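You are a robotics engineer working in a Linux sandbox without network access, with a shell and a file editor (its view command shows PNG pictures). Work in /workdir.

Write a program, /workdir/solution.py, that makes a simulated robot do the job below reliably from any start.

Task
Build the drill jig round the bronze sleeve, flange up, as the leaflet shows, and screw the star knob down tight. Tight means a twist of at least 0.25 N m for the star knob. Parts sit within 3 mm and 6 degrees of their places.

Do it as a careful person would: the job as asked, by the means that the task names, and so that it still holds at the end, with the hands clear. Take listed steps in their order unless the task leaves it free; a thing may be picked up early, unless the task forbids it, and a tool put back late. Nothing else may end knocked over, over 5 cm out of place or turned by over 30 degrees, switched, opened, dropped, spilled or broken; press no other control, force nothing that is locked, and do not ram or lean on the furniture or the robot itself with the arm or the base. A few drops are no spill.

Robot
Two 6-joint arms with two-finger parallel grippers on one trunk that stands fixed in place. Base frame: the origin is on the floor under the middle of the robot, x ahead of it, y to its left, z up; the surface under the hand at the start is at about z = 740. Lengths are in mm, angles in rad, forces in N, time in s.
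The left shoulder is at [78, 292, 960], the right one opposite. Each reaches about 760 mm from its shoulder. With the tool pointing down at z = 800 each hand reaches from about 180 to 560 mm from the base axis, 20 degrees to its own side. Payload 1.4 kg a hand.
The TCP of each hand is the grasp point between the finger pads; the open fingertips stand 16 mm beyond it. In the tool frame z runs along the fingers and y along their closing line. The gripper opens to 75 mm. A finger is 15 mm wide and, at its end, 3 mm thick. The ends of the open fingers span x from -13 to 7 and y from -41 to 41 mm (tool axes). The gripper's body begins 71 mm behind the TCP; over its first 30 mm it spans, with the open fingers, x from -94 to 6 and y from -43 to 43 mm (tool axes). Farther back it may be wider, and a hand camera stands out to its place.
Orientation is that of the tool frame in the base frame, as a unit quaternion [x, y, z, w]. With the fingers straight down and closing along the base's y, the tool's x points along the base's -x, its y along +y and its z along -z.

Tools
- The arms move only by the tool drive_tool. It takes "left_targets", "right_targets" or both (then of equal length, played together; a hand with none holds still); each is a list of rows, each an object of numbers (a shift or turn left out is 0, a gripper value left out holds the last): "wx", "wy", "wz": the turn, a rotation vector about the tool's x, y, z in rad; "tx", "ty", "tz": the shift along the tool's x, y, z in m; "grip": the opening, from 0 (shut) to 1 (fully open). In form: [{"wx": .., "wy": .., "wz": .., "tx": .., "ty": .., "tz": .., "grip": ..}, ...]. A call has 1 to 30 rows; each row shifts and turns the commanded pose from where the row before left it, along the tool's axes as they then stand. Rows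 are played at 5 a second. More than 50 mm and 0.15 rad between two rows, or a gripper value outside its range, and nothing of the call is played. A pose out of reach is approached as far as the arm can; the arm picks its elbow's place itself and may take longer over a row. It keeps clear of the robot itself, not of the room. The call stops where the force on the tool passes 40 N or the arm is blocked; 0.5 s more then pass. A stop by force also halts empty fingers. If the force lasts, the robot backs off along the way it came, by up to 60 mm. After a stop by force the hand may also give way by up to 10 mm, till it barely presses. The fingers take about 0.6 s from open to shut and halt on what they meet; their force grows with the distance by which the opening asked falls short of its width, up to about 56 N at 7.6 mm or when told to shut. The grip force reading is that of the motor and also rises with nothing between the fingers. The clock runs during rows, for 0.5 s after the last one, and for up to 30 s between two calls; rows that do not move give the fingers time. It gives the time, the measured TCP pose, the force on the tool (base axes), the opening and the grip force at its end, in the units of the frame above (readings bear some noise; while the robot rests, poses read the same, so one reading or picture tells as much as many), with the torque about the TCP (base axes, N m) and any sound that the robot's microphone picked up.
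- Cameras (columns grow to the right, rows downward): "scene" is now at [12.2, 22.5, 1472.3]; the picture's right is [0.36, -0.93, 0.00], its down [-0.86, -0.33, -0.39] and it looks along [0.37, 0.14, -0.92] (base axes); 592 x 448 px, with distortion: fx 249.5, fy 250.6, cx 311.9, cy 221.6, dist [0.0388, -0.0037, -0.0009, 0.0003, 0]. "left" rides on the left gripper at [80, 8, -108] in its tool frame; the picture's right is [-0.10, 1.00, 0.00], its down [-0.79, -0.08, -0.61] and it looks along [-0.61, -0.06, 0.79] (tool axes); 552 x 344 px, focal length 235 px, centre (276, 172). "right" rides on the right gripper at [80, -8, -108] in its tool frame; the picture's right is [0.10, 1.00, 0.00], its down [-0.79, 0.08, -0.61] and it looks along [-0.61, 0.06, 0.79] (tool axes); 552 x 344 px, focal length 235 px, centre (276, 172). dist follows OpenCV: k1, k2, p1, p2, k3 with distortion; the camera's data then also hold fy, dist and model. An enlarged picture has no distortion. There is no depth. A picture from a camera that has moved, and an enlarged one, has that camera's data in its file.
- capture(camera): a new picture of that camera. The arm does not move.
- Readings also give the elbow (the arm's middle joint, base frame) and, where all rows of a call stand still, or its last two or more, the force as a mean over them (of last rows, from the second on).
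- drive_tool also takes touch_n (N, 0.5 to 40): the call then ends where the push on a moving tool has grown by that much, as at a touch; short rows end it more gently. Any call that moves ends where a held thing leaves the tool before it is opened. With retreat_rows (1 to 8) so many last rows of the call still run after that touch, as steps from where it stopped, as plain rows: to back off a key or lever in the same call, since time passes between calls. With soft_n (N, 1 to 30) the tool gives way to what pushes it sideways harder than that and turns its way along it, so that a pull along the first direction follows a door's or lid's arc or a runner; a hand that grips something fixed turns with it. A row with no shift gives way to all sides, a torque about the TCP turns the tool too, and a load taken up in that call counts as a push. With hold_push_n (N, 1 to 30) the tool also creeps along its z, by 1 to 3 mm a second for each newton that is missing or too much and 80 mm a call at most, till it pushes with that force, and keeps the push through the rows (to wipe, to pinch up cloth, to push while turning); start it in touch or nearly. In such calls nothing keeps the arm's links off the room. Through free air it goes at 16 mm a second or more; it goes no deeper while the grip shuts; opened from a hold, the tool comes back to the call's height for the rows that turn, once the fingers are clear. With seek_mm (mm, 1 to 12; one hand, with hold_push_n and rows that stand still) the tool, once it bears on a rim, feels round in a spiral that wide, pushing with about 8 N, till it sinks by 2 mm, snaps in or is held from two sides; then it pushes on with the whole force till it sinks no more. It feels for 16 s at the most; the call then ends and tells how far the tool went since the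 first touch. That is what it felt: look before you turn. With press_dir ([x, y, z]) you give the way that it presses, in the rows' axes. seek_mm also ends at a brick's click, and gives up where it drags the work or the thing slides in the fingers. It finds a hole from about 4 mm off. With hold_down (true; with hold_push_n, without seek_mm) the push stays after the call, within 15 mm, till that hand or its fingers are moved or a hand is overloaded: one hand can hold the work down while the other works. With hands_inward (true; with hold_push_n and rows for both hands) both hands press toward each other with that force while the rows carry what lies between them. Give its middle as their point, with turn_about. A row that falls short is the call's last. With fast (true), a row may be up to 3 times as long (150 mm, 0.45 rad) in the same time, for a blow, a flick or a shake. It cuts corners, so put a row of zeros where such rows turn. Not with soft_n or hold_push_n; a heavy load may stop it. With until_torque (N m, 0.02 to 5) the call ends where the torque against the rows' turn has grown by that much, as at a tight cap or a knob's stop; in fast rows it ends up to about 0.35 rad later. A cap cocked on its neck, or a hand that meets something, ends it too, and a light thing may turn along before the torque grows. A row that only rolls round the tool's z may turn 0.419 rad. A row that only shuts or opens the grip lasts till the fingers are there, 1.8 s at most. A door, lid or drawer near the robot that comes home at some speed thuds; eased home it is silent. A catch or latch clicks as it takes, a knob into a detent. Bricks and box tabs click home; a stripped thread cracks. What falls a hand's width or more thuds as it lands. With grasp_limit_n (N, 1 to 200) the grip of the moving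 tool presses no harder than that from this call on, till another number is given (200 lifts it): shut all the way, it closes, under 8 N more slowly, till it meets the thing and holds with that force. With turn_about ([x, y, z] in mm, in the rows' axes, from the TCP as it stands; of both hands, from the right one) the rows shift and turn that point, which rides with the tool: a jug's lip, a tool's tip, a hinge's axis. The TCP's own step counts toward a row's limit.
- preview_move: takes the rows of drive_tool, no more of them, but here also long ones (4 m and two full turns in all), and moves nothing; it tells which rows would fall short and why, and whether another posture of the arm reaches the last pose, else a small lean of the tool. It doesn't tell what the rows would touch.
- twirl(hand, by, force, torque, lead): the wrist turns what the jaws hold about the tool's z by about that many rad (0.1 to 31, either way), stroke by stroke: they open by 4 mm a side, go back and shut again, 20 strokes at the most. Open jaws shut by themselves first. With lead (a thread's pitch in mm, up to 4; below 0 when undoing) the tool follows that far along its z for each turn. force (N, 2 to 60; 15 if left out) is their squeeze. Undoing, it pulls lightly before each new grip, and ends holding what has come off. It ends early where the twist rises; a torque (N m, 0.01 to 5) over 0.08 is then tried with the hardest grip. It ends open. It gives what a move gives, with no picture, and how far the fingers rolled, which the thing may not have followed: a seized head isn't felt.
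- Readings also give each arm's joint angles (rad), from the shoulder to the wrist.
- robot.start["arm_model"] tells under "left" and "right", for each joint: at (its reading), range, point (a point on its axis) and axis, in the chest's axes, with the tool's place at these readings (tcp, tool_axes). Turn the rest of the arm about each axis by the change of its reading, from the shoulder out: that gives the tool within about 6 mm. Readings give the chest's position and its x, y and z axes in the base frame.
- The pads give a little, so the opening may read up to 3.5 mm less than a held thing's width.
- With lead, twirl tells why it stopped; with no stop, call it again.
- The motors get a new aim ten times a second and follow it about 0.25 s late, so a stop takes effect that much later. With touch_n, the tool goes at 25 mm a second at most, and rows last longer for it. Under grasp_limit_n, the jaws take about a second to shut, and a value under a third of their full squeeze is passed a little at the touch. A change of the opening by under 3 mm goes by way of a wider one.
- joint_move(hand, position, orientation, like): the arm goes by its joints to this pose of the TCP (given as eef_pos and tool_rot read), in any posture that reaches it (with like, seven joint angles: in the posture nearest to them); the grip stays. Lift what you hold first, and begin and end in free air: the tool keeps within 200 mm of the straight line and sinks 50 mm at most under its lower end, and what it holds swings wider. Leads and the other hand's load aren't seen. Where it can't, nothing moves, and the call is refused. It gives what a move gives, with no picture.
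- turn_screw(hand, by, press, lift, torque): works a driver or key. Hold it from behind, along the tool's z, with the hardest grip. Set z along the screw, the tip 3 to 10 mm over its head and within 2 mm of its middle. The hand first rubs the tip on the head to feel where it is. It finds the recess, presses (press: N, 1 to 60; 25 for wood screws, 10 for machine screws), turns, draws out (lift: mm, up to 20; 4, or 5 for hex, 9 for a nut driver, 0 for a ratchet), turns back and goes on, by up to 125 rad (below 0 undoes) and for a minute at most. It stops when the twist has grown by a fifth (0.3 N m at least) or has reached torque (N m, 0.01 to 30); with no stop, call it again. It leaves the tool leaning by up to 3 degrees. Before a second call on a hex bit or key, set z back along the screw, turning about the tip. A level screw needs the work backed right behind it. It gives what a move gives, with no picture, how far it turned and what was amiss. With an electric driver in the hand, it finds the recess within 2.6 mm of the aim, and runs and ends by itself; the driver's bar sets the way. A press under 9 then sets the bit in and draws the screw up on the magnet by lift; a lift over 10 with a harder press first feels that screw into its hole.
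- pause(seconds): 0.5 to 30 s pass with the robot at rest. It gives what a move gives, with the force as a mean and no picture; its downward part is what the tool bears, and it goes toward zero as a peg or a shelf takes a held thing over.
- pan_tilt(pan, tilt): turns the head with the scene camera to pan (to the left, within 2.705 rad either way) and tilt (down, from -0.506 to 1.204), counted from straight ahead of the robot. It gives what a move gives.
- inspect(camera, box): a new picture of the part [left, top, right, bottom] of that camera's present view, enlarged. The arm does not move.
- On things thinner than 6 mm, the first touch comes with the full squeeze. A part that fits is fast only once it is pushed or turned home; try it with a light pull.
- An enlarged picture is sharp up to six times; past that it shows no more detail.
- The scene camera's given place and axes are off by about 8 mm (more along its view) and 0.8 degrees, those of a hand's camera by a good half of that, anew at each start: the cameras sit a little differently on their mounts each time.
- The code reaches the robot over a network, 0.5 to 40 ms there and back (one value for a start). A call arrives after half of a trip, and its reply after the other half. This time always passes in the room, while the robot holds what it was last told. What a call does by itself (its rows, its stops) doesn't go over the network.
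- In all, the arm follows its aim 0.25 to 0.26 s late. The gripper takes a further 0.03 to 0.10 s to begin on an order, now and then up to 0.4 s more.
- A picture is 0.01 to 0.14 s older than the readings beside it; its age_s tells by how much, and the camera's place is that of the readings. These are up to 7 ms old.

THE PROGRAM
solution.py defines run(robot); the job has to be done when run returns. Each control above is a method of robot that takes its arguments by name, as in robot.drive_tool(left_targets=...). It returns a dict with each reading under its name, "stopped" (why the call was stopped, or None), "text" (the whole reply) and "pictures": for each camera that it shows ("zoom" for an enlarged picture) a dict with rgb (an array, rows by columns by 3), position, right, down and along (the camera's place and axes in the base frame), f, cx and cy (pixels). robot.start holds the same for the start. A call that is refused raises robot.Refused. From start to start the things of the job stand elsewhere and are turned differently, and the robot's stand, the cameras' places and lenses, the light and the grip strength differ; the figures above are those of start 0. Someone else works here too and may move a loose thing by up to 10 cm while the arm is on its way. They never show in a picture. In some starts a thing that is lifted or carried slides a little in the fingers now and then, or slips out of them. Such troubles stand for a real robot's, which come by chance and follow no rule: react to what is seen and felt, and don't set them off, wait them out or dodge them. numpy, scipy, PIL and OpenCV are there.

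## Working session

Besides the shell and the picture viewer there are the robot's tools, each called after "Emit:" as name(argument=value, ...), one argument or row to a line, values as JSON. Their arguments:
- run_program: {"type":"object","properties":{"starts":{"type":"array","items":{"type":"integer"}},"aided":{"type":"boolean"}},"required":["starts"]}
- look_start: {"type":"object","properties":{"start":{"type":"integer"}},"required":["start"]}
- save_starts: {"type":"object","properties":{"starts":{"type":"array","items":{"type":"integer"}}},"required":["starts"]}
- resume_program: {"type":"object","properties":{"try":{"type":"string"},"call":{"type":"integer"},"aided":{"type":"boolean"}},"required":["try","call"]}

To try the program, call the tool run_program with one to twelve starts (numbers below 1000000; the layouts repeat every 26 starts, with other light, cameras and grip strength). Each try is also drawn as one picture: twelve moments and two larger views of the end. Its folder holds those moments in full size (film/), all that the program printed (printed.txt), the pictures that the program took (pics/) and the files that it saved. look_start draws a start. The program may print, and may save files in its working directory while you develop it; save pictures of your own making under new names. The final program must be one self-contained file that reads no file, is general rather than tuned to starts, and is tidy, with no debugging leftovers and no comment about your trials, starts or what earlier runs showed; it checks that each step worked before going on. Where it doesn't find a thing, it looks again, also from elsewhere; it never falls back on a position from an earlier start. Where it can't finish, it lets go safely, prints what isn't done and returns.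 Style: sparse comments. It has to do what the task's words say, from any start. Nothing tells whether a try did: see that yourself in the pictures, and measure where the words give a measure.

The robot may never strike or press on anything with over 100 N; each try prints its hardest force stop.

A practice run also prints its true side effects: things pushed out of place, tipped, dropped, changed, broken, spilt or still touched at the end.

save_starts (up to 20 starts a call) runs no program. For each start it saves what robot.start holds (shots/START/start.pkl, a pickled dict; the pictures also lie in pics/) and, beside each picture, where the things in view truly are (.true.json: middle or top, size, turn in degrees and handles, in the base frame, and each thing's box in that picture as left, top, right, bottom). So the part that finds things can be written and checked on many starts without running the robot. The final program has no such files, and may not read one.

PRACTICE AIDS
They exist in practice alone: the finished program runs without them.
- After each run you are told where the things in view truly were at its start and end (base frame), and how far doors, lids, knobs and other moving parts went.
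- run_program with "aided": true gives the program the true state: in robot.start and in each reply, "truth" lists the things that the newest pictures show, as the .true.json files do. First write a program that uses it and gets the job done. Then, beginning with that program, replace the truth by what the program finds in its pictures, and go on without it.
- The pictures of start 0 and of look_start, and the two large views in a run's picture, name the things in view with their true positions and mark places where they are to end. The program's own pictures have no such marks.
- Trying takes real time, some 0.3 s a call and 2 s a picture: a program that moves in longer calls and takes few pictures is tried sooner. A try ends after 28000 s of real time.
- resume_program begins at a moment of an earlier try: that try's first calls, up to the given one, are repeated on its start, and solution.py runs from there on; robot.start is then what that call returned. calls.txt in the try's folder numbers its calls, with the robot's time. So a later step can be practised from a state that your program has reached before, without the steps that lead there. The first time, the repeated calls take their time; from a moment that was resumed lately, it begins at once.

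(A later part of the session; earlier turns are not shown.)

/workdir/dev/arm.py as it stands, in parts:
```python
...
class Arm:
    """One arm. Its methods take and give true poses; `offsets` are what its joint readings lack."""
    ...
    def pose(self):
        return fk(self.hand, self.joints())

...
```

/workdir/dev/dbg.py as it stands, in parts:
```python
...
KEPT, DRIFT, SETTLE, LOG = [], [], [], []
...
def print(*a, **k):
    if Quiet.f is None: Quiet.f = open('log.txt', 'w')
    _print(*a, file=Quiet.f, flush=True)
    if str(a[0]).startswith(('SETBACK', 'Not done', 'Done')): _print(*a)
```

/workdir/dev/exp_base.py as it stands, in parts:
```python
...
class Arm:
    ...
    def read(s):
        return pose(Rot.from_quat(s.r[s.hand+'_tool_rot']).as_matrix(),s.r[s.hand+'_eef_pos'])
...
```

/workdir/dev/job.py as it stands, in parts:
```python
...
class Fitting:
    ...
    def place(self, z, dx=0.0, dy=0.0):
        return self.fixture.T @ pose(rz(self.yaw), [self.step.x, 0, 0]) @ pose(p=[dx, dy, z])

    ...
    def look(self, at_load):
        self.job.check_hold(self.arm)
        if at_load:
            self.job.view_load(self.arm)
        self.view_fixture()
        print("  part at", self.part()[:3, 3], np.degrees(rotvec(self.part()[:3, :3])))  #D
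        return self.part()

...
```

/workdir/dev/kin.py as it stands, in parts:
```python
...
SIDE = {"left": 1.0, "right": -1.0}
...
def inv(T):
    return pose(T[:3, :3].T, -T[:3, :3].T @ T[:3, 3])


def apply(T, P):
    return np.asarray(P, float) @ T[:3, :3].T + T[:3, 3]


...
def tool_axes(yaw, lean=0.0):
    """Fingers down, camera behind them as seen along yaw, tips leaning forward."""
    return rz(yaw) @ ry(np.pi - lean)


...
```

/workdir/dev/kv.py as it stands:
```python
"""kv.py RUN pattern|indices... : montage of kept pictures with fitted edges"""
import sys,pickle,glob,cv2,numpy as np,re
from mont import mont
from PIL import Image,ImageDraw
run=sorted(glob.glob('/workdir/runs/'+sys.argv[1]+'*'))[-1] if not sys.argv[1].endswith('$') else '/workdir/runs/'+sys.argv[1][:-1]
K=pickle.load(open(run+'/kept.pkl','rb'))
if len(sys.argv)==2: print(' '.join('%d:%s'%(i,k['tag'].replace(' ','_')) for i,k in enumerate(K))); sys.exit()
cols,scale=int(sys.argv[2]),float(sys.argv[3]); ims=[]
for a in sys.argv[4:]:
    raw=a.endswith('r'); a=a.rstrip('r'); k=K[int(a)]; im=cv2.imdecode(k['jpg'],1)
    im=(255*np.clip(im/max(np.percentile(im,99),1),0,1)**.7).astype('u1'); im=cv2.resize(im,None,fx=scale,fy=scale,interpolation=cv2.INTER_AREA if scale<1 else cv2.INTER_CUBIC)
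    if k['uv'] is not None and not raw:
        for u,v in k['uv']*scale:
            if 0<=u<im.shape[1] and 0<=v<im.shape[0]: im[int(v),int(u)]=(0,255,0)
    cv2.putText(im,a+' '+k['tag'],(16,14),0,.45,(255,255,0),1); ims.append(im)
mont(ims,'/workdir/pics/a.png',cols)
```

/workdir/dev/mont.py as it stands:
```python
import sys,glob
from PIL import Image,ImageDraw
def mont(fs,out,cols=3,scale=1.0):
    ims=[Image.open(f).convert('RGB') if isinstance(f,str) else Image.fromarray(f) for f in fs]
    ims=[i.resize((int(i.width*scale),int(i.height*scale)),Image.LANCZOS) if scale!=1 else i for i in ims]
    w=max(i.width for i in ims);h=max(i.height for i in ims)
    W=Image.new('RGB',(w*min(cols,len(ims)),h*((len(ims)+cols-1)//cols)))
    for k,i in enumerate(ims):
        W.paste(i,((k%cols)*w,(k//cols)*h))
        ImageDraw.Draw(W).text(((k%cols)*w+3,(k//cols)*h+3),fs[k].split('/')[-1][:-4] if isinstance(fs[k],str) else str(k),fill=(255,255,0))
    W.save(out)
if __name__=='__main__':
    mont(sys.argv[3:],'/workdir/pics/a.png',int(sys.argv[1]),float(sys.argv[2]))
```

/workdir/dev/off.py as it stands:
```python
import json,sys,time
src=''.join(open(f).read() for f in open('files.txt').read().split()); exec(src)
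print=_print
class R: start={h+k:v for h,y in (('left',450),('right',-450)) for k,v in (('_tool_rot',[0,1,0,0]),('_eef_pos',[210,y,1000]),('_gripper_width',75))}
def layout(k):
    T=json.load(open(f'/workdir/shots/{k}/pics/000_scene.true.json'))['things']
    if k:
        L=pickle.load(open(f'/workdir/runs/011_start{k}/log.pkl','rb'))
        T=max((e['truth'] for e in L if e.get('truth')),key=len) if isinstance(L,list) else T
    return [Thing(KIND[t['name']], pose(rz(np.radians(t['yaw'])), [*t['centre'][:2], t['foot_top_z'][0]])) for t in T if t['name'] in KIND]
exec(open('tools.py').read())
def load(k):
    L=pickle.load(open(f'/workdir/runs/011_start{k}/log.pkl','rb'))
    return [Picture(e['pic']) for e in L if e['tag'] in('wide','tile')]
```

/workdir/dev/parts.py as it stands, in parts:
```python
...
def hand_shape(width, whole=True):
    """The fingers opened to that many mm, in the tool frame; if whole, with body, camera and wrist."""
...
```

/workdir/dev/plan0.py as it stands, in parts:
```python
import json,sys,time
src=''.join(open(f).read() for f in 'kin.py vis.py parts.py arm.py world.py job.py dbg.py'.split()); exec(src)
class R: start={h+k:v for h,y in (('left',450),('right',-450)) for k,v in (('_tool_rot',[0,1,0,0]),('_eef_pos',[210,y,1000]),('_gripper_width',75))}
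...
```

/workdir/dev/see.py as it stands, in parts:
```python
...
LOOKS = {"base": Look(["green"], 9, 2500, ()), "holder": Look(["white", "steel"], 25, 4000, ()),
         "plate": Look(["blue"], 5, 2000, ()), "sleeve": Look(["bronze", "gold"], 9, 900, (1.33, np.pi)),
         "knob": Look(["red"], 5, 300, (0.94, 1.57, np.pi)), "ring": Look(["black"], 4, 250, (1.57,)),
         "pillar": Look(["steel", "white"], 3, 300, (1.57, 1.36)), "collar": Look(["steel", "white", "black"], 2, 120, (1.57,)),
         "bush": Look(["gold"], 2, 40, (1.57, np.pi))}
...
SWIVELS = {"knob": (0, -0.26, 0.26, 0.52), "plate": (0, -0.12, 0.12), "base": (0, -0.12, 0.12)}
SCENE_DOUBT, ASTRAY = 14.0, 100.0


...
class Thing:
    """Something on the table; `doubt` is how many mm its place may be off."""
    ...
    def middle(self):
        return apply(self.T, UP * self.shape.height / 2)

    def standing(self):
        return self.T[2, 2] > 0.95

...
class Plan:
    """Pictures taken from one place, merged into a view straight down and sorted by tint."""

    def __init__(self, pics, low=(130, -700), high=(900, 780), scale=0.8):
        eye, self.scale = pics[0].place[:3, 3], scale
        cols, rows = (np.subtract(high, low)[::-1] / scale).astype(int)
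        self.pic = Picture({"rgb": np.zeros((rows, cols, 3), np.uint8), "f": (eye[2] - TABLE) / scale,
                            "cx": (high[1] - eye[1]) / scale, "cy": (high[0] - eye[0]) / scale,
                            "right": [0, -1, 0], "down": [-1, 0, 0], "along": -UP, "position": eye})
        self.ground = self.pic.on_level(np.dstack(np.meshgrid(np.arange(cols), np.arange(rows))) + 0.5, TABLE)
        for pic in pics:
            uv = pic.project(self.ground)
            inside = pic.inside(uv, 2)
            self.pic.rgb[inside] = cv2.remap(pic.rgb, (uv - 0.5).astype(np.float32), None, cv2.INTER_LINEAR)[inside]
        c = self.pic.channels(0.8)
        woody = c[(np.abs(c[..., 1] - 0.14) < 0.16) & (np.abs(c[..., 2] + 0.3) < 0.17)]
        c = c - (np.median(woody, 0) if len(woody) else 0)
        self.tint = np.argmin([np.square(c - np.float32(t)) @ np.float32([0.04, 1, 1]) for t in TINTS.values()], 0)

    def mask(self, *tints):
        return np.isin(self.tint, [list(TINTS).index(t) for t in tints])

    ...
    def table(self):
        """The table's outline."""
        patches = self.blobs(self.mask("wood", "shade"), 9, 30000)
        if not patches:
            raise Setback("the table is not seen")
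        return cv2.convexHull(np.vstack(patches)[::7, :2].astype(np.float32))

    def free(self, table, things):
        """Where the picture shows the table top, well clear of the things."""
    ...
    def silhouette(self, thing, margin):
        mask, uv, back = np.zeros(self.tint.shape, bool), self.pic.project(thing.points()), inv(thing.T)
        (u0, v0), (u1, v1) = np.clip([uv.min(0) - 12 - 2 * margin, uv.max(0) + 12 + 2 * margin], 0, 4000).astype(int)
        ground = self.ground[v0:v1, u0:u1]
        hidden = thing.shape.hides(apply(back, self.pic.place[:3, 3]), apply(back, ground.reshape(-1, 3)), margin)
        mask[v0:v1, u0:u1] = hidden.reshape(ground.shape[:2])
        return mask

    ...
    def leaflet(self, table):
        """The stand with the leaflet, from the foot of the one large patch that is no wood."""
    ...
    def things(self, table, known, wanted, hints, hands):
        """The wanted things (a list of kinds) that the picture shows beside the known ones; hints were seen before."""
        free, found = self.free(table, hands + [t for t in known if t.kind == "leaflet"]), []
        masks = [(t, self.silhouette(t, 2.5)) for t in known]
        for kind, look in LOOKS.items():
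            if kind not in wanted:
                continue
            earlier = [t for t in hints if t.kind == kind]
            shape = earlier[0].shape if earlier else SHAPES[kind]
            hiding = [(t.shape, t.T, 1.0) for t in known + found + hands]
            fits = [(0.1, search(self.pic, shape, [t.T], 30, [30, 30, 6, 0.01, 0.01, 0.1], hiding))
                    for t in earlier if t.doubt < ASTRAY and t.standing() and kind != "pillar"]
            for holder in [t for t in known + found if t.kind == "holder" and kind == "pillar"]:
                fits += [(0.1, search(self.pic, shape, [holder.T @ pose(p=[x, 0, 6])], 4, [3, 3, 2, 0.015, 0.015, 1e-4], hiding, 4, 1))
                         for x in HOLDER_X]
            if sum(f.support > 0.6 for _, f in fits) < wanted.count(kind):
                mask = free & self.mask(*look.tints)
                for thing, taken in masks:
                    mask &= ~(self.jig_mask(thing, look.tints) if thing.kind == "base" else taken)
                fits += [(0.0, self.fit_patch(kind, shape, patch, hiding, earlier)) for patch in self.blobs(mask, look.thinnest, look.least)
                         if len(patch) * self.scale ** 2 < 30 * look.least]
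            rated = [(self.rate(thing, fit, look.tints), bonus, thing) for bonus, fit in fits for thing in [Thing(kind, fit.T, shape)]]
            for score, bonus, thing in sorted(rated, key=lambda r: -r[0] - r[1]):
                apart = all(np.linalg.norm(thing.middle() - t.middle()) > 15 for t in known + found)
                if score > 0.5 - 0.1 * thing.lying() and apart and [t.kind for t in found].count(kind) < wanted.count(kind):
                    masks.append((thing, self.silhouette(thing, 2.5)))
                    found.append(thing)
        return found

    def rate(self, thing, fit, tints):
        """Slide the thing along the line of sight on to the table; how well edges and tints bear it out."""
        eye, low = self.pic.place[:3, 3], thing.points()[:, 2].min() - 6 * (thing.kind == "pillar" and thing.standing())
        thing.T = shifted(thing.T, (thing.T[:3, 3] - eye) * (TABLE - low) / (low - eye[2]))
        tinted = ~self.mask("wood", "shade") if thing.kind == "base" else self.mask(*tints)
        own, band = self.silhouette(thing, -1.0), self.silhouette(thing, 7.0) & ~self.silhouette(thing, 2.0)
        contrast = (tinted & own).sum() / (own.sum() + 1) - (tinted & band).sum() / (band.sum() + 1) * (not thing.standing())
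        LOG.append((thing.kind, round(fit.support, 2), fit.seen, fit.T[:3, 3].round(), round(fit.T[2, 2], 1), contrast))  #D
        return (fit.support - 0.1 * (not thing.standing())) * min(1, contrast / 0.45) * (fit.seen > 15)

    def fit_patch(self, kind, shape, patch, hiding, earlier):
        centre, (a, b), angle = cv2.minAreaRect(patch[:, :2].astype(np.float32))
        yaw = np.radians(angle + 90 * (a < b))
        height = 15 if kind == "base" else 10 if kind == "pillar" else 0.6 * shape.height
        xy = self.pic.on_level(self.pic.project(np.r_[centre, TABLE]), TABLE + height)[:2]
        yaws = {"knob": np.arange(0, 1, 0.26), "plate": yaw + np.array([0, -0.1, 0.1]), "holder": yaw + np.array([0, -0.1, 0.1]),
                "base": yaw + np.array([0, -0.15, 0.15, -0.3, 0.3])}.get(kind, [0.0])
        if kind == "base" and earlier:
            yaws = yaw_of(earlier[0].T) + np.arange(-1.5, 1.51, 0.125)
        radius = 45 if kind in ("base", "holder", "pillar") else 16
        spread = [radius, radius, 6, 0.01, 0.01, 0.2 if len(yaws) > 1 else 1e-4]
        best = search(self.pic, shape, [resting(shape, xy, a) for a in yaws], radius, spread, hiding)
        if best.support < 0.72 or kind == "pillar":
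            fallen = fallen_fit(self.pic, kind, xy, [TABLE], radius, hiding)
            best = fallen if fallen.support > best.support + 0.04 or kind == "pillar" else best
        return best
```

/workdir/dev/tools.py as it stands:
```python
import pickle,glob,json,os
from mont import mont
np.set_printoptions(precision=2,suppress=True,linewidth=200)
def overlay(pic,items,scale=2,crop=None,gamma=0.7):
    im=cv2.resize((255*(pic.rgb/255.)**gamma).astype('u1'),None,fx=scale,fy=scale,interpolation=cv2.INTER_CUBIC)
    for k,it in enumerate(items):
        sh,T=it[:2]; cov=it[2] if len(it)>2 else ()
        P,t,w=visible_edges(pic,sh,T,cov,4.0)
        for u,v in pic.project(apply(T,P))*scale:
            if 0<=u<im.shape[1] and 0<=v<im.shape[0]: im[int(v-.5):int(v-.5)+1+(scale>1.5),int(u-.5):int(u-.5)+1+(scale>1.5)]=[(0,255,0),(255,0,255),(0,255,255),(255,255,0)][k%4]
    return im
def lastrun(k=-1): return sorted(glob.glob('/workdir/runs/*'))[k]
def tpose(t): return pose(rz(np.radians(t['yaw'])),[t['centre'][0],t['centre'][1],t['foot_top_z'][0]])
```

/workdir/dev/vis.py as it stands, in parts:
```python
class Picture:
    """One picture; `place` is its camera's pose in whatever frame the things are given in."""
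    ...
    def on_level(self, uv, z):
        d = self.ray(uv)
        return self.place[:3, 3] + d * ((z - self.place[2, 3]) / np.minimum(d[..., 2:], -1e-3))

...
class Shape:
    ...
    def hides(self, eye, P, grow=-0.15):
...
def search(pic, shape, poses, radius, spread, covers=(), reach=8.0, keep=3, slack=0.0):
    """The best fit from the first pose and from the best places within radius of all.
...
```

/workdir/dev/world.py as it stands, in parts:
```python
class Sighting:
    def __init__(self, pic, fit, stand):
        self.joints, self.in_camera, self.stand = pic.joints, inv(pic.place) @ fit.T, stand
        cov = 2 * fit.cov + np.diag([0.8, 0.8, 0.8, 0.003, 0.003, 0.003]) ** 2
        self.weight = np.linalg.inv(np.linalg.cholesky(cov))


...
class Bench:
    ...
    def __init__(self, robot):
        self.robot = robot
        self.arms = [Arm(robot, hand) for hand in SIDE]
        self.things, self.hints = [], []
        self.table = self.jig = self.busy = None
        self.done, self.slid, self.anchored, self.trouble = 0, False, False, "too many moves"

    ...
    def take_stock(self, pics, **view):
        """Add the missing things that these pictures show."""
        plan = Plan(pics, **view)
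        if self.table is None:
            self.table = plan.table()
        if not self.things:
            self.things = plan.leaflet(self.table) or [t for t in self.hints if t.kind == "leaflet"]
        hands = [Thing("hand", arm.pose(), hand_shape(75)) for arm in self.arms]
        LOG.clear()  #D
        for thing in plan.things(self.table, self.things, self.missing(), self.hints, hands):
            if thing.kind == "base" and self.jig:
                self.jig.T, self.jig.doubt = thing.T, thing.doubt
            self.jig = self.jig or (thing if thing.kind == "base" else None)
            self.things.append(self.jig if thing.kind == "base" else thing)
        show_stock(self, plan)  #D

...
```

```bash
cd /workdir/dev && python3 kv.py 027_start37 3 0.8 149 150 151 112 113 114; awk '/^bush left cost .* 36/{f=1} f{print; n++} n>60{exit}' ../runs/027_start33/log.txt | grep "pushed\|part at\|^bush" | cut -c1-120;  awk '/^bush right cost .* 44/{f=1} f{print; n++} n>60{exit}' ../runs/027_start33/log.txt | grep "pushed\|part at\|^bush" | cut -c1-120
```

```text
bush left cost 3.4 [ 36. 180.] False t 966.6
  part at [  1.83   1.49 153.96] [-0.3   0.48  0.27]
  part at [ -0.72   1.22 109.06] [ 0.41  0.54 -0.01]
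  part at [  0.47  -0.65 109.34] [-0.27  0.05  0.09]
  pushed [ 0.23  0.68 -0.76] [-0.6, -0.5, 8.7]
  part at [  1.41   0.62 106.55] [ 0.38 -0.01  0.36]
  pushed [1.41 0.62 0.55] [-0.6, -0.5, 8.7]
  pushed [2.41 1.06 0.13] [-3.1, 2.1, 7.8]
  part at [ -1.22  -0.95 108.35] [-0.28 -0.51 -0.11]
  part at [ -0.45   0.   110.13] [ 0.02 -0.15  0.27]
  pushed [-0.39  1.07 -1.18] [-4.7, 0.1, 8.5]
  part at [  1.56   1.32 106.56] [0.68 0.16 0.04]
  pushed [1.56 1.32 0.56] [-4.7, 0.1, 8.5]
  pushed [2.63 1.38 0.16] [-2.2, 1.1, 9.0]
  part at [ -1.53  -0.47 109.65] [ 0.02 -0.36 -0.11]
  part at [ -0.2   -0.49 110.55] [ 0.09  0.01 -0.03]
  pushed [ 0.1   0.99 -1.47] [0.2, -0.9, 8.6]
  part at [  0.23   1.63 106.52] [ 0.8   0.08 -0.02]
  pushed [0.23 1.63 0.52] [0.2, -0.9, 8.6]
  pushed [1.55 1.45 0.15] [-2.9, 0.8, 8.9]
  part at [ -0.4   -1.86 107.51] [-0.21 -0.6  -0.31]
  part at [ -0.47   0.28 110.13] [-0.15 -0.32  0.12]
  pushed [ -2.47  -1.9  -10.55] [1.1, 0.2, 3.3]
bush right cost 3.3 [44.  0.] False t 1232.1
```

View /workdir/pics/a.png

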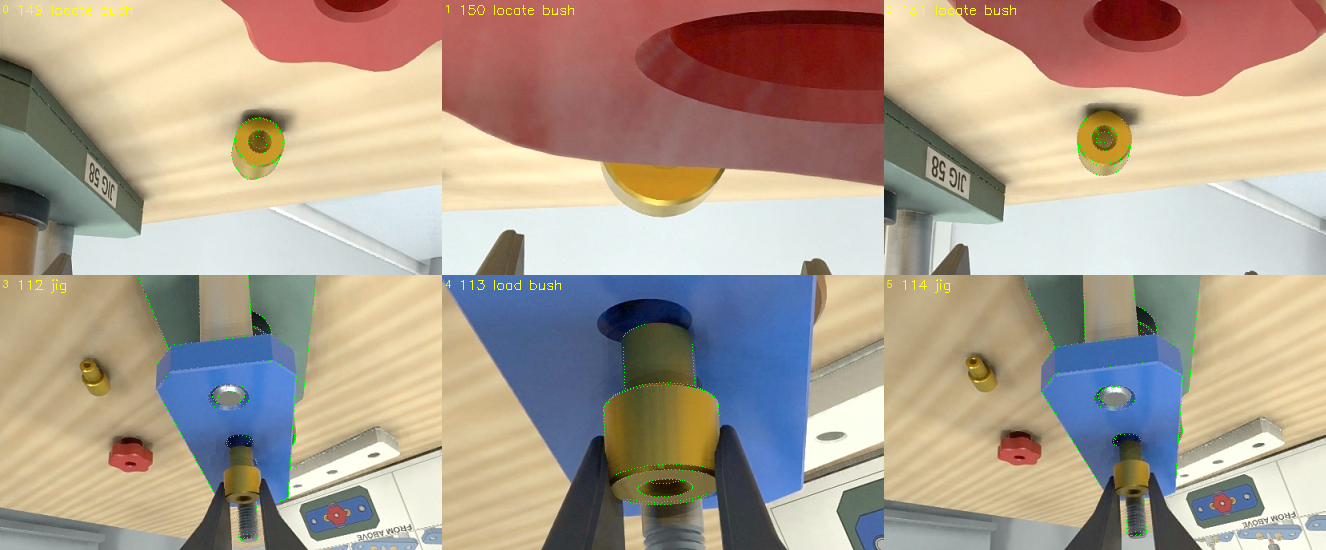

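```bash
cd /workdir/dev && cat > ins2.py <<'EOF'
import re,glob,sys,collections,numpy as np
np.set_printoptions(precision=1,suppress=True,linewidth=200)
S=collections.defaultdict(list)
for f in sorted(glob.glob('/workdir/runs/02[6-9]_*/log.txt')+glob.glob('/workdir/runs/03*/log.txt')):
    if 'start29' in f: continue
    cur=None
    for l in open(f):
        m=re.match(r'(ring|sleeve|pillar|plate|bush|collar|knob) (left|right) cost (\S+) \[\s*(\S+)\s+(\S+?)\s*\] False',l)
        if m: cur=(m[1],float(m[4]))
        if l.startswith('  seat push 2') and cur: last=[float(v) for v in re.search(r'\[(.*?)\]',l)[1].split()]
        if l.startswith('  seen') and cur and cur[0]!='knob': S[cur].append(last+[float(re.search(r'\[(.*?)\]',l)[1].split()[2]),float(l.split()[1])]); cur=None
for k in sorted(S):
    v=np.array(S[k]); print(k,len(v),'mean',v.mean(0),'sd',v.std(0),'min support %.2f'%v[:,4].min())
EOF
python3 ins2.py; awk '/^collar .*False/{f=1} f{print; n++} n>50{exit}' ../runs/027_start32/log.txt | cut -c1-150
```

```text
('bush', -13.0) 14 mean [ 0.7 -0.  -0.3  1.2  0.7] sd [0.4 0.3 0.6 0.5 0.1] min support 0.53
('bush', 0.0) 7 mean [ 0.8  0.2 -0.6  0.4  0.7] sd [0.5 0.5 0.3 0.5 0.1] min support 0.64
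('bush', 28.0) 3 mean [-1.1  0.  -0.2 -0.2  0.8] sd [0.4 0.6 0.1 0.  0. ] min support 0.75
('bush', 36.0) 3 mean [-1.4 -0.4  0.5  0.2  0.8] sd [0.1 0.4 0.2 0.2 0. ] min support 0.74
('bush', 44.0) 1 mean [-1.   0.4  0.3 -0.1  0.7] sd [0. 0. 0. 0. 0.] min support 0.71
('bush', 50.0) 3 mean [-0.7  0.7 -0.8  0.   0.6] sd [0.6 0.3 0.4 0.2 0.1] min support 0.53
('collar', -13.0) 1 mean [ 1.9 -0.4  0.   2.1  0.7] sd [0. 0. 0. 0. 0.] min support 0.65
('collar', 10.0) 5 mean [-0.1  0.2  0.2  0.4  0.8] sd [0.5 0.5 0.3 0.2 0.1] min support 0.66
('collar', 20.0) 3 mean [-0.2 -0.   0.3  0.4  0.8] sd [0.3 0.3 0.5 0.2 0. ] min support 0.75
('collar', 28.0) 7 mean [-0.3 -0.  -0.   0.4  0.8] sd [0.8 0.5 0.4 0.2 0.1] min support 0.73
('pillar', -48.0) 2 mean [ 0.5 -0.4 -1.9 -1.1  0.8] sd [0.3 0.4 0.7 1.4 0. ] min support 0.79
('pillar', -42.0) 3 mean [ 0.4 -0.4 -1.2 -3.   0.7] sd [0.3 0.7 0.2 1.2 0. ] min support 0.70
('pillar', 0.0) 2 mean [ 0.4 -0.3 -1.2 -1.   0.7] sd [0.4 0.3 0.5 0.2 0. ] min support 0.73
('pillar', 20.0) 3 mean [-0.5 -0.1 -0.8  0.   0.7] sd [0.4 0.2 0.3 0.1 0. ] min support 0.69
('pillar', 28.0) 9 mean [-0.2  0.4 -1.3 -0.2  0.8] sd [0.9 0.5 0.8 0.4 0.1] min support 0.65
('pillar', 36.0) 9 mean [-0.5 -0.  -1.2 -0.2  0.7] sd [0.5 0.4 0.7 0.3 0.1] min support 0.58
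('pillar', 44.0) 3 mean [-0.8  0.2 -0.4 -0.2  0.7] sd [0.5 0.1 0.1 0.2 0. ] min support 0.67
('pillar', 50.0) 2 mean [ 0.6 -0.4  0.1 -0.4  0.7] sd [0.7 0.5 0.3 0.2 0. ] min support 0.71
('plate', 10.0) 13 mean [-0.2  0.1 -0.9 -0.5  0.8] sd [0.3 0.4 0.6 0.5 0.1] min support 0.70
('plate', 20.0) 2 mean [-0.8  0.1 -1.3 -0.9  0.8] sd [0.3 0.5 0.2 0.4 0. ] min support 0.73
('plate', 28.0) 1 mean [-0.8  0.6 -0.4 -0.7  0.8] sd [0. 0. 0. 0. 0.] min support 0.82
('ring', -13.0) 18 mean [ 1.   0.3 -0.9  0.1  0.8] sd [0.5 0.7 0.4 0.5 0. ] min support 0.66
('sleeve', 10.0) 15 mean [-0.9  0.1 -0.3 -0.5  0.8] sd [1.  0.6 1.  0.2 0. ] min support 0.73
('sleeve', 20.0) 1 mean [-2.6 -0.5 -0.6  0.   0.8] sd [0. 0. 0. 0. 0.] min support 0.85
('sleeve', 28.0) 1 mean [-2.8  0.4 -0.9 -0.4  0.8] sd [0. 0. 0. 0. 0.] min support 0.76
collar left cost 1.6 [-13.   0.] False t 1214.4
  locate collar 0.64 544 [414.07 157.28 743.42] [ 0.32 -0.    0.49] 
  locate collar 0.70 568 [414.05 157.59 743.35] [-0.03  0.31 -0.07] 
  at grasp [ 0.06 -0.68  0.12]
  width 23.0 58.8
  load 0.56 404 [ 0.05 -0.03 -0.09] [0.02 0.51 0.  ] 23.0
  load 0.65 405 [-0.18 -0.    0.44] [-0.05  0.08 -0.01] 23.0
  jig 0.76 563 [-4.37 -1.56  1.1 ] [ 0.18 -0.38]
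  part at [  4.05  -2.02 165.8 ] [0.02 0.29 0.09]
  jig 0.75 571 [ 0.38 -0.81  0.32] [ 0.23 -0.37]
  part at [  0.39   1.23 150.78] [0.4  0.04 0.34]
  jig 0.74 570 [-0.59 -0.74 -0.38] [ 0.31 -0.18]
  part at [  0.59   0.06 152.06] [ 0.1  -0.02  0.07]
  pushed [  2.14   0.23 -11.66] [0.9, 1.0, -1.0]
  seat push 2 [ 1.87 -0.43  0.04]
  jig 0.73 583 [ 0.45  0.95 -0.09] [ 0.31 -0.4 ]
  seen 0.65 160 [0.19 0.09 2.12]
  seat push 7 [ 3.18 -0.52 -0.78]
  jig 0.75 573 [-0.    0.67  0.1 ] [ 0.25 -0.36]
  seen 0.66 162 [ 0.31 -0.23  2.96]
  seat push 14 [ 3.51 -0.83 -1.72]
  jig 0.70 584 [ 0.71  0.54 -0.24] [ 0.04 -0.5 ]
  seen 0.66 161 [ 0.37 -0.06  3.01]
SETBACK the collar sticks 1301.0
  load 0.50 399 [-0.29  0.14 -1.01] [0.43 1.36 0.07] 22.8
  down 12 9.338724539004033
  down 3 4.301428297421239
  down -5 3.3337451641014013
  locate collar 0.68 502 [397.67  99.58 744.02] [-0.39  0.26  0.55] 
STOCK [('leaflet', 710, 373), ('base', 417, 287), ('holder', 617, -16), ('knob', 375, 516), ('collar', 391, 105)] missing []
TRUTH [('base', 426, 268, 814, -130, 0), ('ring', 425, 268, 766, -47, 0), ('sleeve', 425, 268, 803, 105, 0), ('pillar', 462, 311, 796, 28, 0), ('bush'
  locate collar 0.76 222 [398.27  98.79 741.27] [ 7.3  -5.87  1.77] 
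collar left cost 1.2 [10.  0.] False t 1370.3
  locate collar 0.66 498 [398.55  99.28 742.24] [0.28 0.49 0.97] 
  locate collar 0.69 543 [398.71  99.15 742.  ] [ 0.15 -0.14 -0.24] 
  at grasp [0.2  0.47 0.22]
  width 22.9 59.4
  load 0.62 407 [ 0.05 -0.01 -0.23] [-0.01  0.2   0.  ] 22.9
  load 0.75 408 [-0.18  0.05  0.11] [ 0.08  0.13 -0.01] 22.9
  jig 0.71 575 [-4.06 -2.61  0.6 ] [ 0.32 -0.36]
  part at [  0.42  -2.18 169.8 ] [-0.34 -0.43 -0.17]
  jig 0.74 542 [ 0.43  1.8  -0.22] [ 0.21 -0.34]
  part at [ -2.03  -1.14 151.23] [-0.02  0.14 -0.06]
  jig 0.73 538 [ 0.31 -0.83  0.02] [ 0.18 -0.39]
  part at [  0.68   0.8  151.9 ] [ 0.03  0.06 -0.03]
  jig 0.74 538 [-0.24 -0.5  -0.27] [ 0.21 -0.41]
  part at [  1.     0.42 152.06] [-0.1   0.1  -0.04]
  pushed [ 0.19  0.78 -9.02] [-0.2, -1.0, -1.0]
  seat push 2 [0.53 0.54 0.29]
  jig 0.73 523 [-0.2   0.11  0.35] [ 0.23 -0.18]
  seen 0.79 148 [-0.01  0.05  0.43]
```

```bash
cd /workdir/dev && for r in 35 38; do grep -B7 -A3 "SETBACK the base is not" ../runs/027_start$r/log.txt | cut -c1-190; done; grep -B6 -A2 "SETBACK the \(pillar\|collar\|plate\) is not" ../runs/027_start3[45]/log.txt | cut -c24-330
```

```text
  jig 0.66 389 [-10.33  -6.19   0.68] [0.46 0.57]
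  part at [  2.65 -58.9  167.56] [ 0.15 -1.56 -0.6 ]
  jig 0.71 157 [ 1.15  1.77 -0.4 ] [0.42 0.48]
  part at [  0.6  -31.24 156.67] [-0.22  0.04  2.05]
  jig 0.69 140 [ 0.53 -0.43 -0.61] [0.34 0.41]
  part at [ -0.2  -29.13 157.22] [-0.25 -0.07  0.21]
  jig 0.61 3 [ 0.48 -0.71  0.27] [ 0. -0.]
SETBACK the base is not where it was 862.7
  load 0.72 490 [ 0.09 -0.05 -0.09] [-0.04 -0.01  0.02] 49.3
  down 12 13.790837118291847
  down 3 4.049334467911194
--
  jig 0.76 41 [ 0.2   0.29 -0.35] [-0.08  0.14]
  part at [  0.17   0.69 153.95] [-0.35 -0.06 -0.33]
  pushed [ -0.84   1.06 -11.2 ] [1.8, -1.1, -1.0]
  load 0.82 358 [ 0.01 -0.04 -0.03] [-0.26  0.01  0.09] 49.7
  jig 0.47 134 [0.58 0.96 0.76] [-0.09  0.07]
  part at [ -0.12  -1.08 110.86] [-0.28  0.17 -0.02]
  jig 0.44 131 [ 0.25  0.68 -0.02] [-0.12 -0.01]
SETBACK the base is not where it was 1001.4
  load 0.74 419 [ 0.12 -0.11 -0.23] [-0.05 -0.17 -0.  ] 49.7
  down 12 12.323085108133682
  down 3 3.6087768648013707
--
  jig 0.74 40 [-0.32 -0.71  0.02] [-0.12  0.17]
  part at [ -0.42   0.88 152.24] [-0.28  0.41 -0.26]
  pushed [-0.92  1.   -9.94] [3.0, -1.6, -0.8]
  load 0.82 359 [ 0.01  0.02 -0.01] [-0.22  0.02  0.09] 49.4
  jig 0.45 131 [0.42 1.31 0.08] [-0.04  0.15]
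  part at [  0.3   -0.97 111.14] [-0.3  -0.08  0.01]
  jig 0.43 134 [0.75 0.89 0.21] [-0.11  0.08]
SETBACK the base is not where it was 1145.6
  load 0.74 415 [ 0.12 -0.09 -0.21] [-0.12 -0.16  0.02] 49.4
  down 12 12.155594231258192
  down 3 3.5125031516730587
  load 0.79 481 [0.65 0.13 3.67] [ 0.28 -0.58  0.22] 49.5
  load 0.84 471 [-0.29 -0.18  0.38] [-0.38  0.13 -0.12] 49.5
  jig 0.69 538 [ 1.53  4.63 -0.98] [0.47 0.73]
  part at [  9.79 -70.45 169.91] [0.55 0.95 0.79]
  jig 0.72 175 [ 0.81 -0.08 -0.46] [-0.08  0.28]
  part at [ -1.58 -28.68 157.87] [-0.28 -0.62 -0.42]
  jig 0.87 9 [0.16 0.17 0.76] [-0.1   0.01]
SETBACK the base is not where it was 847.5
  load 0.77 471 [ 0.15  0.13 -0.3 ] [ 0.32 -0.06  0.11] 49.5
  down 12 9.370207902941274
  down 3 2.7712471104140377
.txt-  pushed [ -1.9   -0.3  -10.07] [0.2, 0.8, -1.3]
.txt-  seat push 2 [-1.39  0.15 -0.23]
.txt-  jig 0.71 357 [-0.12  0.83  0.06] [0.49 0.56]
.txt-  seen 0.72 174 [-0.02  0.03 -0.29]
.txt-  other state 0.40 / 0.45 199 [ 0.65 -0.73  0.22]
.txt-  locate pillar 0.45 156 [534.8  -56.21 749.06] [ 18.14 -35.23  -1.73] [-0.62  0.78 -0.02]
.txt:SETBACK the pillar is not where it was 496.6
.txt-STOCK [('leaflet', 750, 283), ('base', 375, 143), ('holder', 549, -116), ('plate', 623, 286), ('knob', 650, -63), ('pillar', 497, -26, 'LYING'), ('collar', 587, 47), ('bush', 331, -162), ('bush', 436, -48)] missing []
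.txt-TRUTH [('base', 370, 143, 814, 47, 0), ('ring', 370, 142, 766, 25, 0), ('sleeve', 370, 143, 803, 44, 0), ('pillar', 459, 10, 751, -140, 90), ('bush', 429, -49, 752, 93, 0), ('pillar', 408, 184, 796, -149, 0), ('bush', 323, -163, 752, 44, 0), ('plate', 620, 284, 746, -24, 0), ('collar', 581, 45, 753, 1

.txt-  seen 0.71 102 [ 0.1  -0.3   1.38]
.txt-  locate collar 0.79 221 [603.98  44.14 740.9 ] [ 8.01 -0.18  1.44] 
.txt-collar left cost 4.1 [28.  0.] False t 1324.7
.txt-  locate collar 0.04 527 [598.68  48.71 740.33] [-5.29  4.57 -0.57] 
.txt-  other state 0.24 / 0.12 286 [ 0.27  0.96 -0.05]
.txt-  locate collar 0.12 267 [594.53  76.45 731.21] [-9.45 32.31 -9.7 ] 
.txt:SETBACK the collar is not where it was 1342.1
.txt-STOCK [('leaflet', 756, 283), ('base', 375, 143), ('holder', 549, -116), ('knob', 650, -63), ('collar', 577, 106)] missing []
.txt-TRUTH [('base', 370, 143, 814, 47, 0), ('ring', 370, 142, 766, 25, 0), ('sleeve', 370, 143, 803, 44, 0), ('pillar', 332, 102, 796, 106, 0), ('bush', 354, 127, 847, 153, 0), ('pillar', 408, 184, 796, -149, 0), ('bush', 385, 160, 847, 15, 0), ('plate', 370, 143, 840, 46, 0), ('collar', 571, 103, 753, 13

.txt-  jig 0.75 308 [-0.28 -0.5  -0.57] [ 0.09 -0.33]
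.txt-  seen 0.74 146 [-0.04 -0.24 -0.6 ]
.txt-  locate plate 0.82 374 [568.11 298.58 741.65] [-3.91 10.9   1.33] 
.txt-plate left cost 0.2 [ 20. 180.] False t 771.6
.txt-  locate plate 0.17 454 [571.51 299.87 740.21] [ 3.4   1.29 -1.44] 
.txt-  locate plate 0.19 367 [605.8  292.21 739.67] [37.69 -6.37 -1.99] 
.txt:SETBACK the plate is not where it was 782.0
.txt-STOCK [('leaflet', 697, -61), ('base', 382, 88), ('holder', 527, -205), ('plate', 639, 219), ('knob', 423, -312), ('collar', 429, -211), ('bush', 401, -146), ('bush', 737, -307)] missing []
.txt-TRUTH [('base', 377, 101, 814, 134, 0), ('ring', 377, 101, 766, 67, 0), ('sleeve', 377, 101, 803, 14, 0), ('pillar', 416, 60, 796, 15, 0), ('bush', 396, -138, 752, 100, 0), ('pillar', 338, 141, 796, -107, 0), ('bush', 738, -299, 752, -172, 0), ('plate', 641, 237, 746, 172, 0), ('collar', 424, -203, 75
```

Emit:
save_starts(
  starts=[27,52,53,54,55,56,57,58,59,60,61,62,63,64,78,79,80,81,82,83],
)

```text
shots/27: start.pkl, pics/000_scene.true.json, pics/000_right.true.json, pics/000_left.true.json
shots/52: start.pkl, pics/000_scene.true.json, pics/000_right.true.json, pics/000_left.true.json
shots/53: start.pkl, pics/000_scene.true.json, pics/000_right.true.json, pics/000_left.true.json
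shots/54: start.pkl, pics/000_scene.true.json, pics/000_right.true.json, pics/000_left.true.json
shots/55: start.pkl, pics/000_scene.true.json, pics/000_right.true.json, pics/000_left.true.json
shots/56: start.pkl, pics/000_scene.true.json, pics/000_right.true.json, pics/000_left.true.json
shots/57: start.pkl, pics/000_scene.true.json, pics/000_right.true.json, pics/000_left.true.json
shots/58: start.pkl, pics/000_scene.true.json, pics/000_right.true.json, pics/000_left.true.json
shots/59: start.pkl, pics/000_scene.true.json, pics/000_right.true.json, pics/000_left.true.json
shots/60: start.pkl, pics/000_scene.true.json, pics/000_right.true.json, pics/000_left.true.json
shots/61: start.pkl, pics/000_scene.true.json, pics/000_right.true.json, pics/000_left.true.json
shots/62: start.pkl, pics/000_scene.true.json, pics/000_right.true.json, pics/000_left.true.json
shots/63: start.pkl, pics/000_scene.true.json, pics/000_right.true.json, pics/000_left.true.json
shots/64: start.pkl, pics/000_scene.true.json, pics/000_right.true.json, pics/000_left.true.json
shots/78: start.pkl, pics/000_scene.true.json, pics/000_right.true.json, pics/000_left.true.json
shots/79: start.pkl, pics/000_scene.true.json, pics/000_right.true.json, pics/000_left.true.json
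shots/80: start.pkl, pics/000_scene.true.json, pics/000_right.true.json, pics/000_left.true.json
shots/81: start.pkl, pics/000_scene.true.json, pics/000_right.true.json, pics/000_left.true.json
shots/82: start.pkl, pics/000_scene.true.json, pics/000_right.true.json, pics/000_left.true.json
shots/83: start.pkl, pics/000_scene.true.json, pics/000_right.true.json, pics/000_left.true.json
```

Emit:
save_starts(
  starts=[84,85,86,87,88,89,90,104,105,106,107,108,109,110,111,112,113,114,115,116],
)

```text
shots/84: start.pkl, pics/000_scene.true.json, pics/000_right.true.json, pics/000_left.true.json
shots/85: start.pkl, pics/000_scene.true.json, pics/000_right.true.json, pics/000_left.true.json
shots/86: start.pkl, pics/000_scene.true.json, pics/000_right.true.json, pics/000_left.true.json
shots/87: start.pkl, pics/000_scene.true.json, pics/000_right.true.json, pics/000_left.true.json
shots/88: start.pkl, pics/000_scene.true.json, pics/000_right.true.json, pics/000_left.true.json
shots/89: start.pkl, pics/000_scene.true.json, pics/000_right.true.json, pics/000_left.true.json
shots/90: start.pkl, pics/000_scene.true.json, pics/000_right.true.json, pics/000_left.true.json
shots/104: start.pkl, pics/000_scene.true.json, pics/000_right.true.json, pics/000_left.true.json
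shots/105: start.pkl, pics/000_scene.true.json, pics/000_right.true.json, pics/000_left.true.json
shots/106: start.pkl, pics/000_scene.true.json, pics/000_right.true.json, pics/000_left.true.json
shots/107: start.pkl, pics/000_scene.true.json, pics/000_right.true.json, pics/000_left.true.json
shots/108: start.pkl, pics/000_scene.true.json, pics/000_right.true.json, pics/000_left.true.json
shots/109: start.pkl, pics/000_scene.true.json, pics/000_right.true.json, pics/000_left.true.json
shots/110: start.pkl, pics/000_scene.true.json, pics/000_right.true.json, pics/000_left.true.json
shots/111: start.pkl, pics/000_scene.true.json, pics/000_right.true.json, pics/000_left.true.json
shots/112: start.pkl, pics/000_scene.true.json, pics/000_right.true.json, pics/000_left.true.json
shots/113: start.pkl, pics/000_scene.true.json, pics/000_right.true.json, pics/000_left.true.json
shots/114: start.pkl, pics/000_scene.true.json, pics/000_right.true.json, pics/000_left.true.json
shots/115: start.pkl, pics/000_scene.true.json, pics/000_right.true.json, pics/000_left.true.json
shots/116: start.pkl, pics/000_scene.true.json, pics/000_right.true.json, pics/000_left.true.json
```

```bash
cd /workdir/dev && python3 - <<'EOF'
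import cv2,numpy as np,glob
ks=[27]+list(range(52,65))+list(range(78,91))+list(range(104,117))
ims=[]
for k in ks:
    im=cv2.resize(cv2.imread(f'/workdir/shots/{k}/pics/000_scene.png'),None,fx=.38,fy=.38,interpolation=cv2.INTER_AREA); cv2.putText(im,str(k),(4,14),0,.5,(0,255,255),1); ims.append(im)
cv2.imwrite('/workdir/pics/a.png',np.vstack([np.hstack(ims[i:i+8]) for i in range(0,40,8)]))
EOF
```

```text
(no output)
```

View /workdir/pics/a.png

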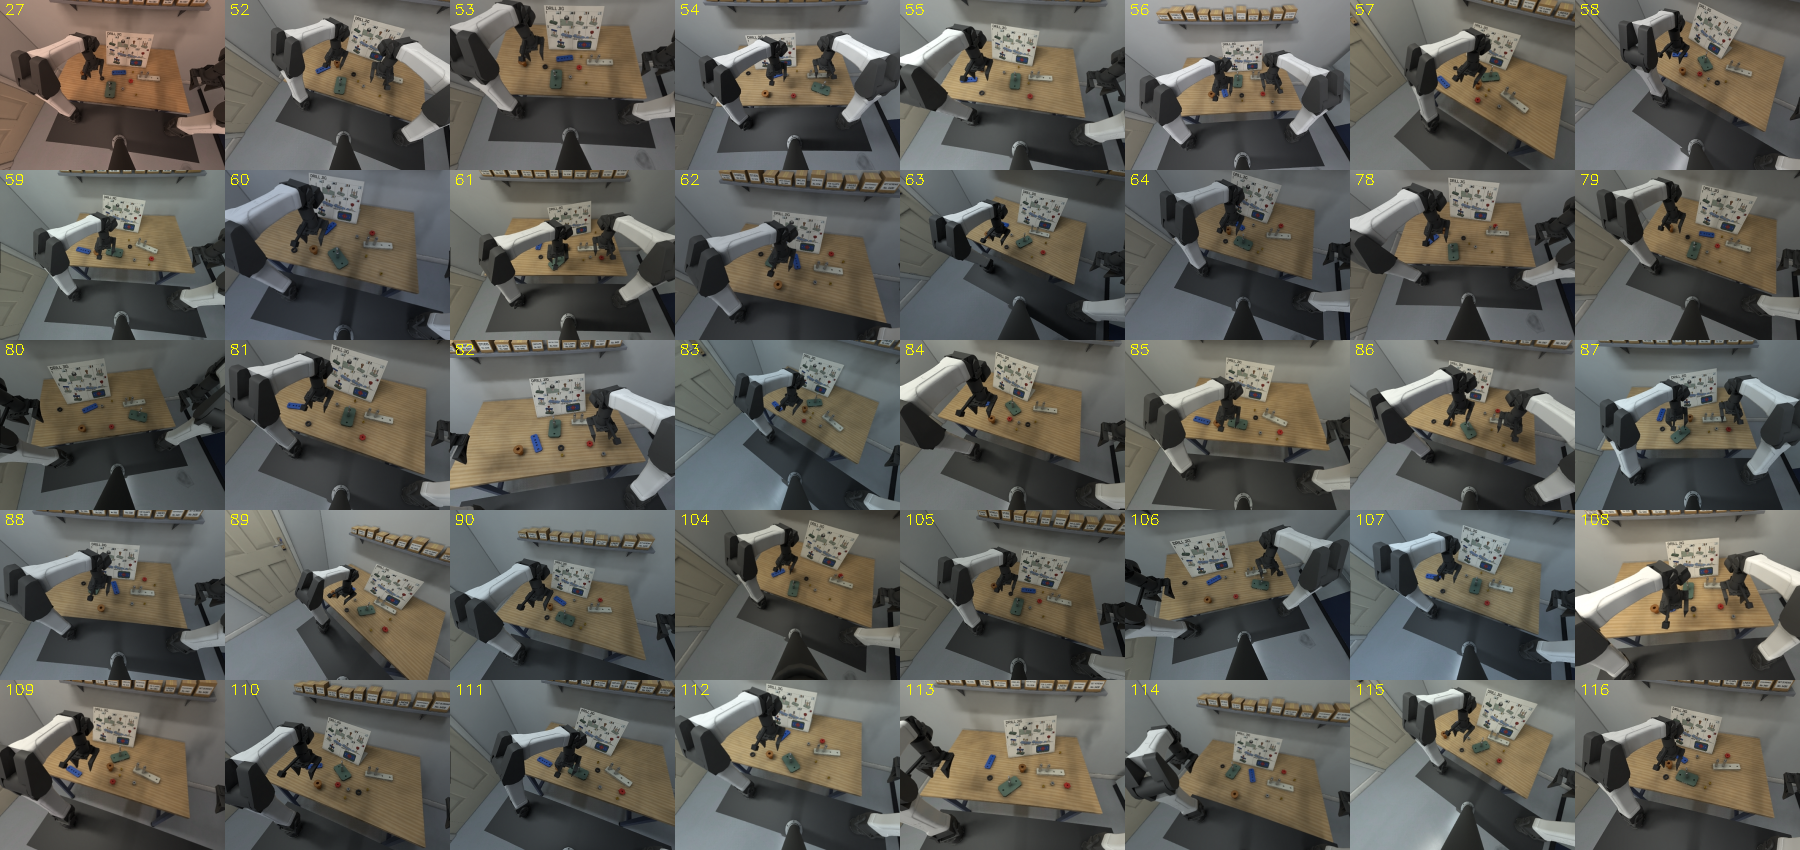

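```bash
cd /workdir/dev && python3 - <<'EOF'
def sub(f,a,b,n=1):
    s=open(f).read(); assert s.count(a)>=1,(f,a); open(f,'w').write(s.replace(a,b))
# ---- see.py
sub('see.py','''    def __init__(self, pics, low=(130, -700), high=(900, 780), scale=0.8):
        eye, self.scale = pics[0].place[:3, 3], scale''','''    def __init__(self, pics, table, low=(130, -700), high=(900, 780), scale=0.8):
        eye, self.scale = pics[0].place[:3, 3], scale''')
sub('see.py','''        woody = c[(np.abs(c[..., 1] - 0.14) < 0.16) & (np.abs(c[..., 2] + 0.3) < 0.17)]
        c = c - (np.median(woody, 0) if len(woody) else 0)
''','''        top = c[self.free(MIDDLE if table is None else table, [])][::5]
        if len(top) > 100:
            yellowish = np.percentile(top[:, 2], 25)
            c = c - np.median(top[np.abs(top[:, 2] - yellowish) <= 0.1], 0)
''')
sub('see.py','SCENE_DOUBT, ASTRAY = 14.0, 100.0','SCENE_DOUBT, ASTRAY = 14.0, 100.0\nMIDDLE = np.array([[[280, -300]], [[600, -300]], [[600, 400]], [[280, 400]]], np.float32)')
sub('see.py','''            fits = [(0.1, search(self.pic, shape, [t.T], 30, [30, 30, 6, 0.01, 0.01, 0.1], hiding))
                    for t in earlier if t.doubt < ASTRAY and t.standing() and kind != "pillar"]
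''','''            fits = [(0.1, search(self.pic, shape, [t.T], 30, [30, 30, 6, 0.01, 0.01, 0.1], hiding))
                    for t in earlier if t.doubt < ASTRAY and not (kind == "pillar" and t.standing())]
''')
sub('see.py','''            rated = [(self.rate(thing, fit, look.tints), bonus, thing) for bonus, fit in fits for thing in [Thing(kind, fit.T, shape)]]
''','''            hidden = np.any([taken for thing, taken in masks if thing.kind != "base"] + [~free & (kind != "base")], 0)
            rated = [(self.rate(thing, fit, look.tints), bonus, thing) for bonus, fit in fits for thing in [Thing(kind, fit.T, shape)]]
''') if 0 else None
sub('see.py','''self.rate(thing, fit, look.tints), bonus, thing) for bonus, fit in fits for thing in [Thing(kind, fit.T, shape)]]''','''self.rate(thing, fit, hiding), bonus, thing) for bonus, fit in fits for thing in [Thing(kind, fit.T, shape)]]''')
sub('see.py','''    def rate(self, thing, fit, tints):''','''    def rate(self, thing, fit, hiding):''')
sub('see.py','''        tinted = ~self.mask("wood", "shade") if thing.kind == "base" else self.mask(*tints)
        own, band = self.silhouette(thing, -1.0), self.silhouette(thing, 7.0) & ~self.silhouette(thing, 2.0)
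        contrast = (tinted & own).sum() / (own.sum() + 1) - (tinted & band).sum() / (band.sum() + 1) * (not thing.standing())
''','''        tinted = ~self.mask("wood", "shade") if thing.kind == "base" else self.mask(*LOOKS[thing.kind].tints)
        own, band = self.silhouette(thing, -1.0), self.silhouette(thing, 7.0) & ~self.silhouette(thing, 2.0)
        shares = []
        for part in (own, band):
            points = self.pic.on_level(np.argwhere(part)[:, ::-1] + 0.5, thing.middle()[2] + 5)
            shown = ~np.any([shape.hides(apply(inv(T), eye), apply(inv(T), points), 1.0) for shape, T, _ in hiding], 0)
            shares.append((tinted[part] & shown).sum() / (shown.sum() + 0.15 * len(points) + 1))
        contrast = shares[0] - shares[1] * (not thing.standing())
''')
sub('see.py','min(1, contrast / 0.45)','min(1, contrast / 0.4)')
sub('see.py','''            best = fallen if fallen.support > best.support + 0.04 or kind == "pillar" else best''','''            best = fallen if fallen.support > best.support + (-0.04 if kind == "pillar" else 0.04) else best''')
sub('world.py','plan = Plan(pics, **view)','plan = Plan(pics, self.table, **view)')
EOF
cat > sv2.py <<'EOF'
exec(open('off.py').read())
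import glob,re,os
def surveys(run):
    fs=sorted(glob.glob(run+'/pics/*_zoom.json'),key=lambda f:int(os.path.basename(f).split('_')[0])); out=[]; last=None
    for f in fs:
        d=json.load(open(f)); n=int(os.path.basename(f).split('_')[0])
        if d['position'][2]<1400: continue
        if last is None or n!=last+1: out.append([])
        last=n; out[-1].append((f,d))
    return out
def pics_of(s): return [Picture({**d,'rgb':cv2.imread(f[:-5]+'.png')[...,::-1].copy()}) for f,d in s]
if __name__=='__main__':
  for run in sys.argv[1:]:
    run='/workdir/runs/'+run; k=int(run.split('start')[1])%26
    t0=time.time(); LOG.clear()
    p=Plan(pics_of(surveys(run)[0]),None); tab=p.table(); lf=p.leaflet(tab)
    class RR: start={h+k:v for h,y in (('left',1),('right',-1)) for k,v in (('_tool_rot',Rot.from_matrix(tool_axes(.8*y,.1)).as_quat()),('_eef_pos',[215,520*y,1000]),('_gripper_width',75))}
    hands=[Thing('hand',Arm(RR,h).pose(),hand_shape(75)) for h in SIDE]
    want=['base','holder','plate','sleeve','knob','ring','pillar','pillar','collar','bush','bush']
    th=p.things(tab,lf,want,[],hands)
    miss=list(want)
    for t in th: miss.remove(t.kind)
    print(run[14:],'%.0fs'%(time.time()-t0),len(lf),'MISSING' if miss else '',miss,[t.kind for t in th if not t.standing()],' '.join('%s:%.2f/%.2f%s'%(l[0][:3],l[1],l[5],'' if l[4]>.9 else '(%.1f)'%(l[4])) for l in LOG if l[1]>.4 and l[5]>.15),flush=True)
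EOF
python3 sv2.py 027_start27 027_start28 027_start29 027_start30 027_start31 027_start32 > /tmp/a.txt 2>&1 & python3 sv2.py 027_start33 027_start34 027_start35 027_start36 027_start37 027_start38 > /tmp/b.txt 2>&1; wait; cat /tmp/a.txt /tmp/b.txt
```

```text
Traceback (most recent call last):
  File "/workdir/dev/sv2.py", line 16, in <module>
    p=Plan(pics_of(surveys(run)[0]),None); tab=p.table(); lf=p.leaflet(tab)
  File "<string>", line 848, in __init__
  File "<string>", line 874, in free
AttributeError: 'Plan' object has no attribute 'tint'
Traceback (most recent call last):
  File "/workdir/dev/sv2.py", line 16, in <module>
    p=Plan(pics_of(surveys(run)[0]),None); tab=p.table(); lf=p.leaflet(tab)
  File "<string>", line 848, in __init__
  File "<string>", line 874, in free
AttributeError: 'Plan' object has no attribute 'tint'
```

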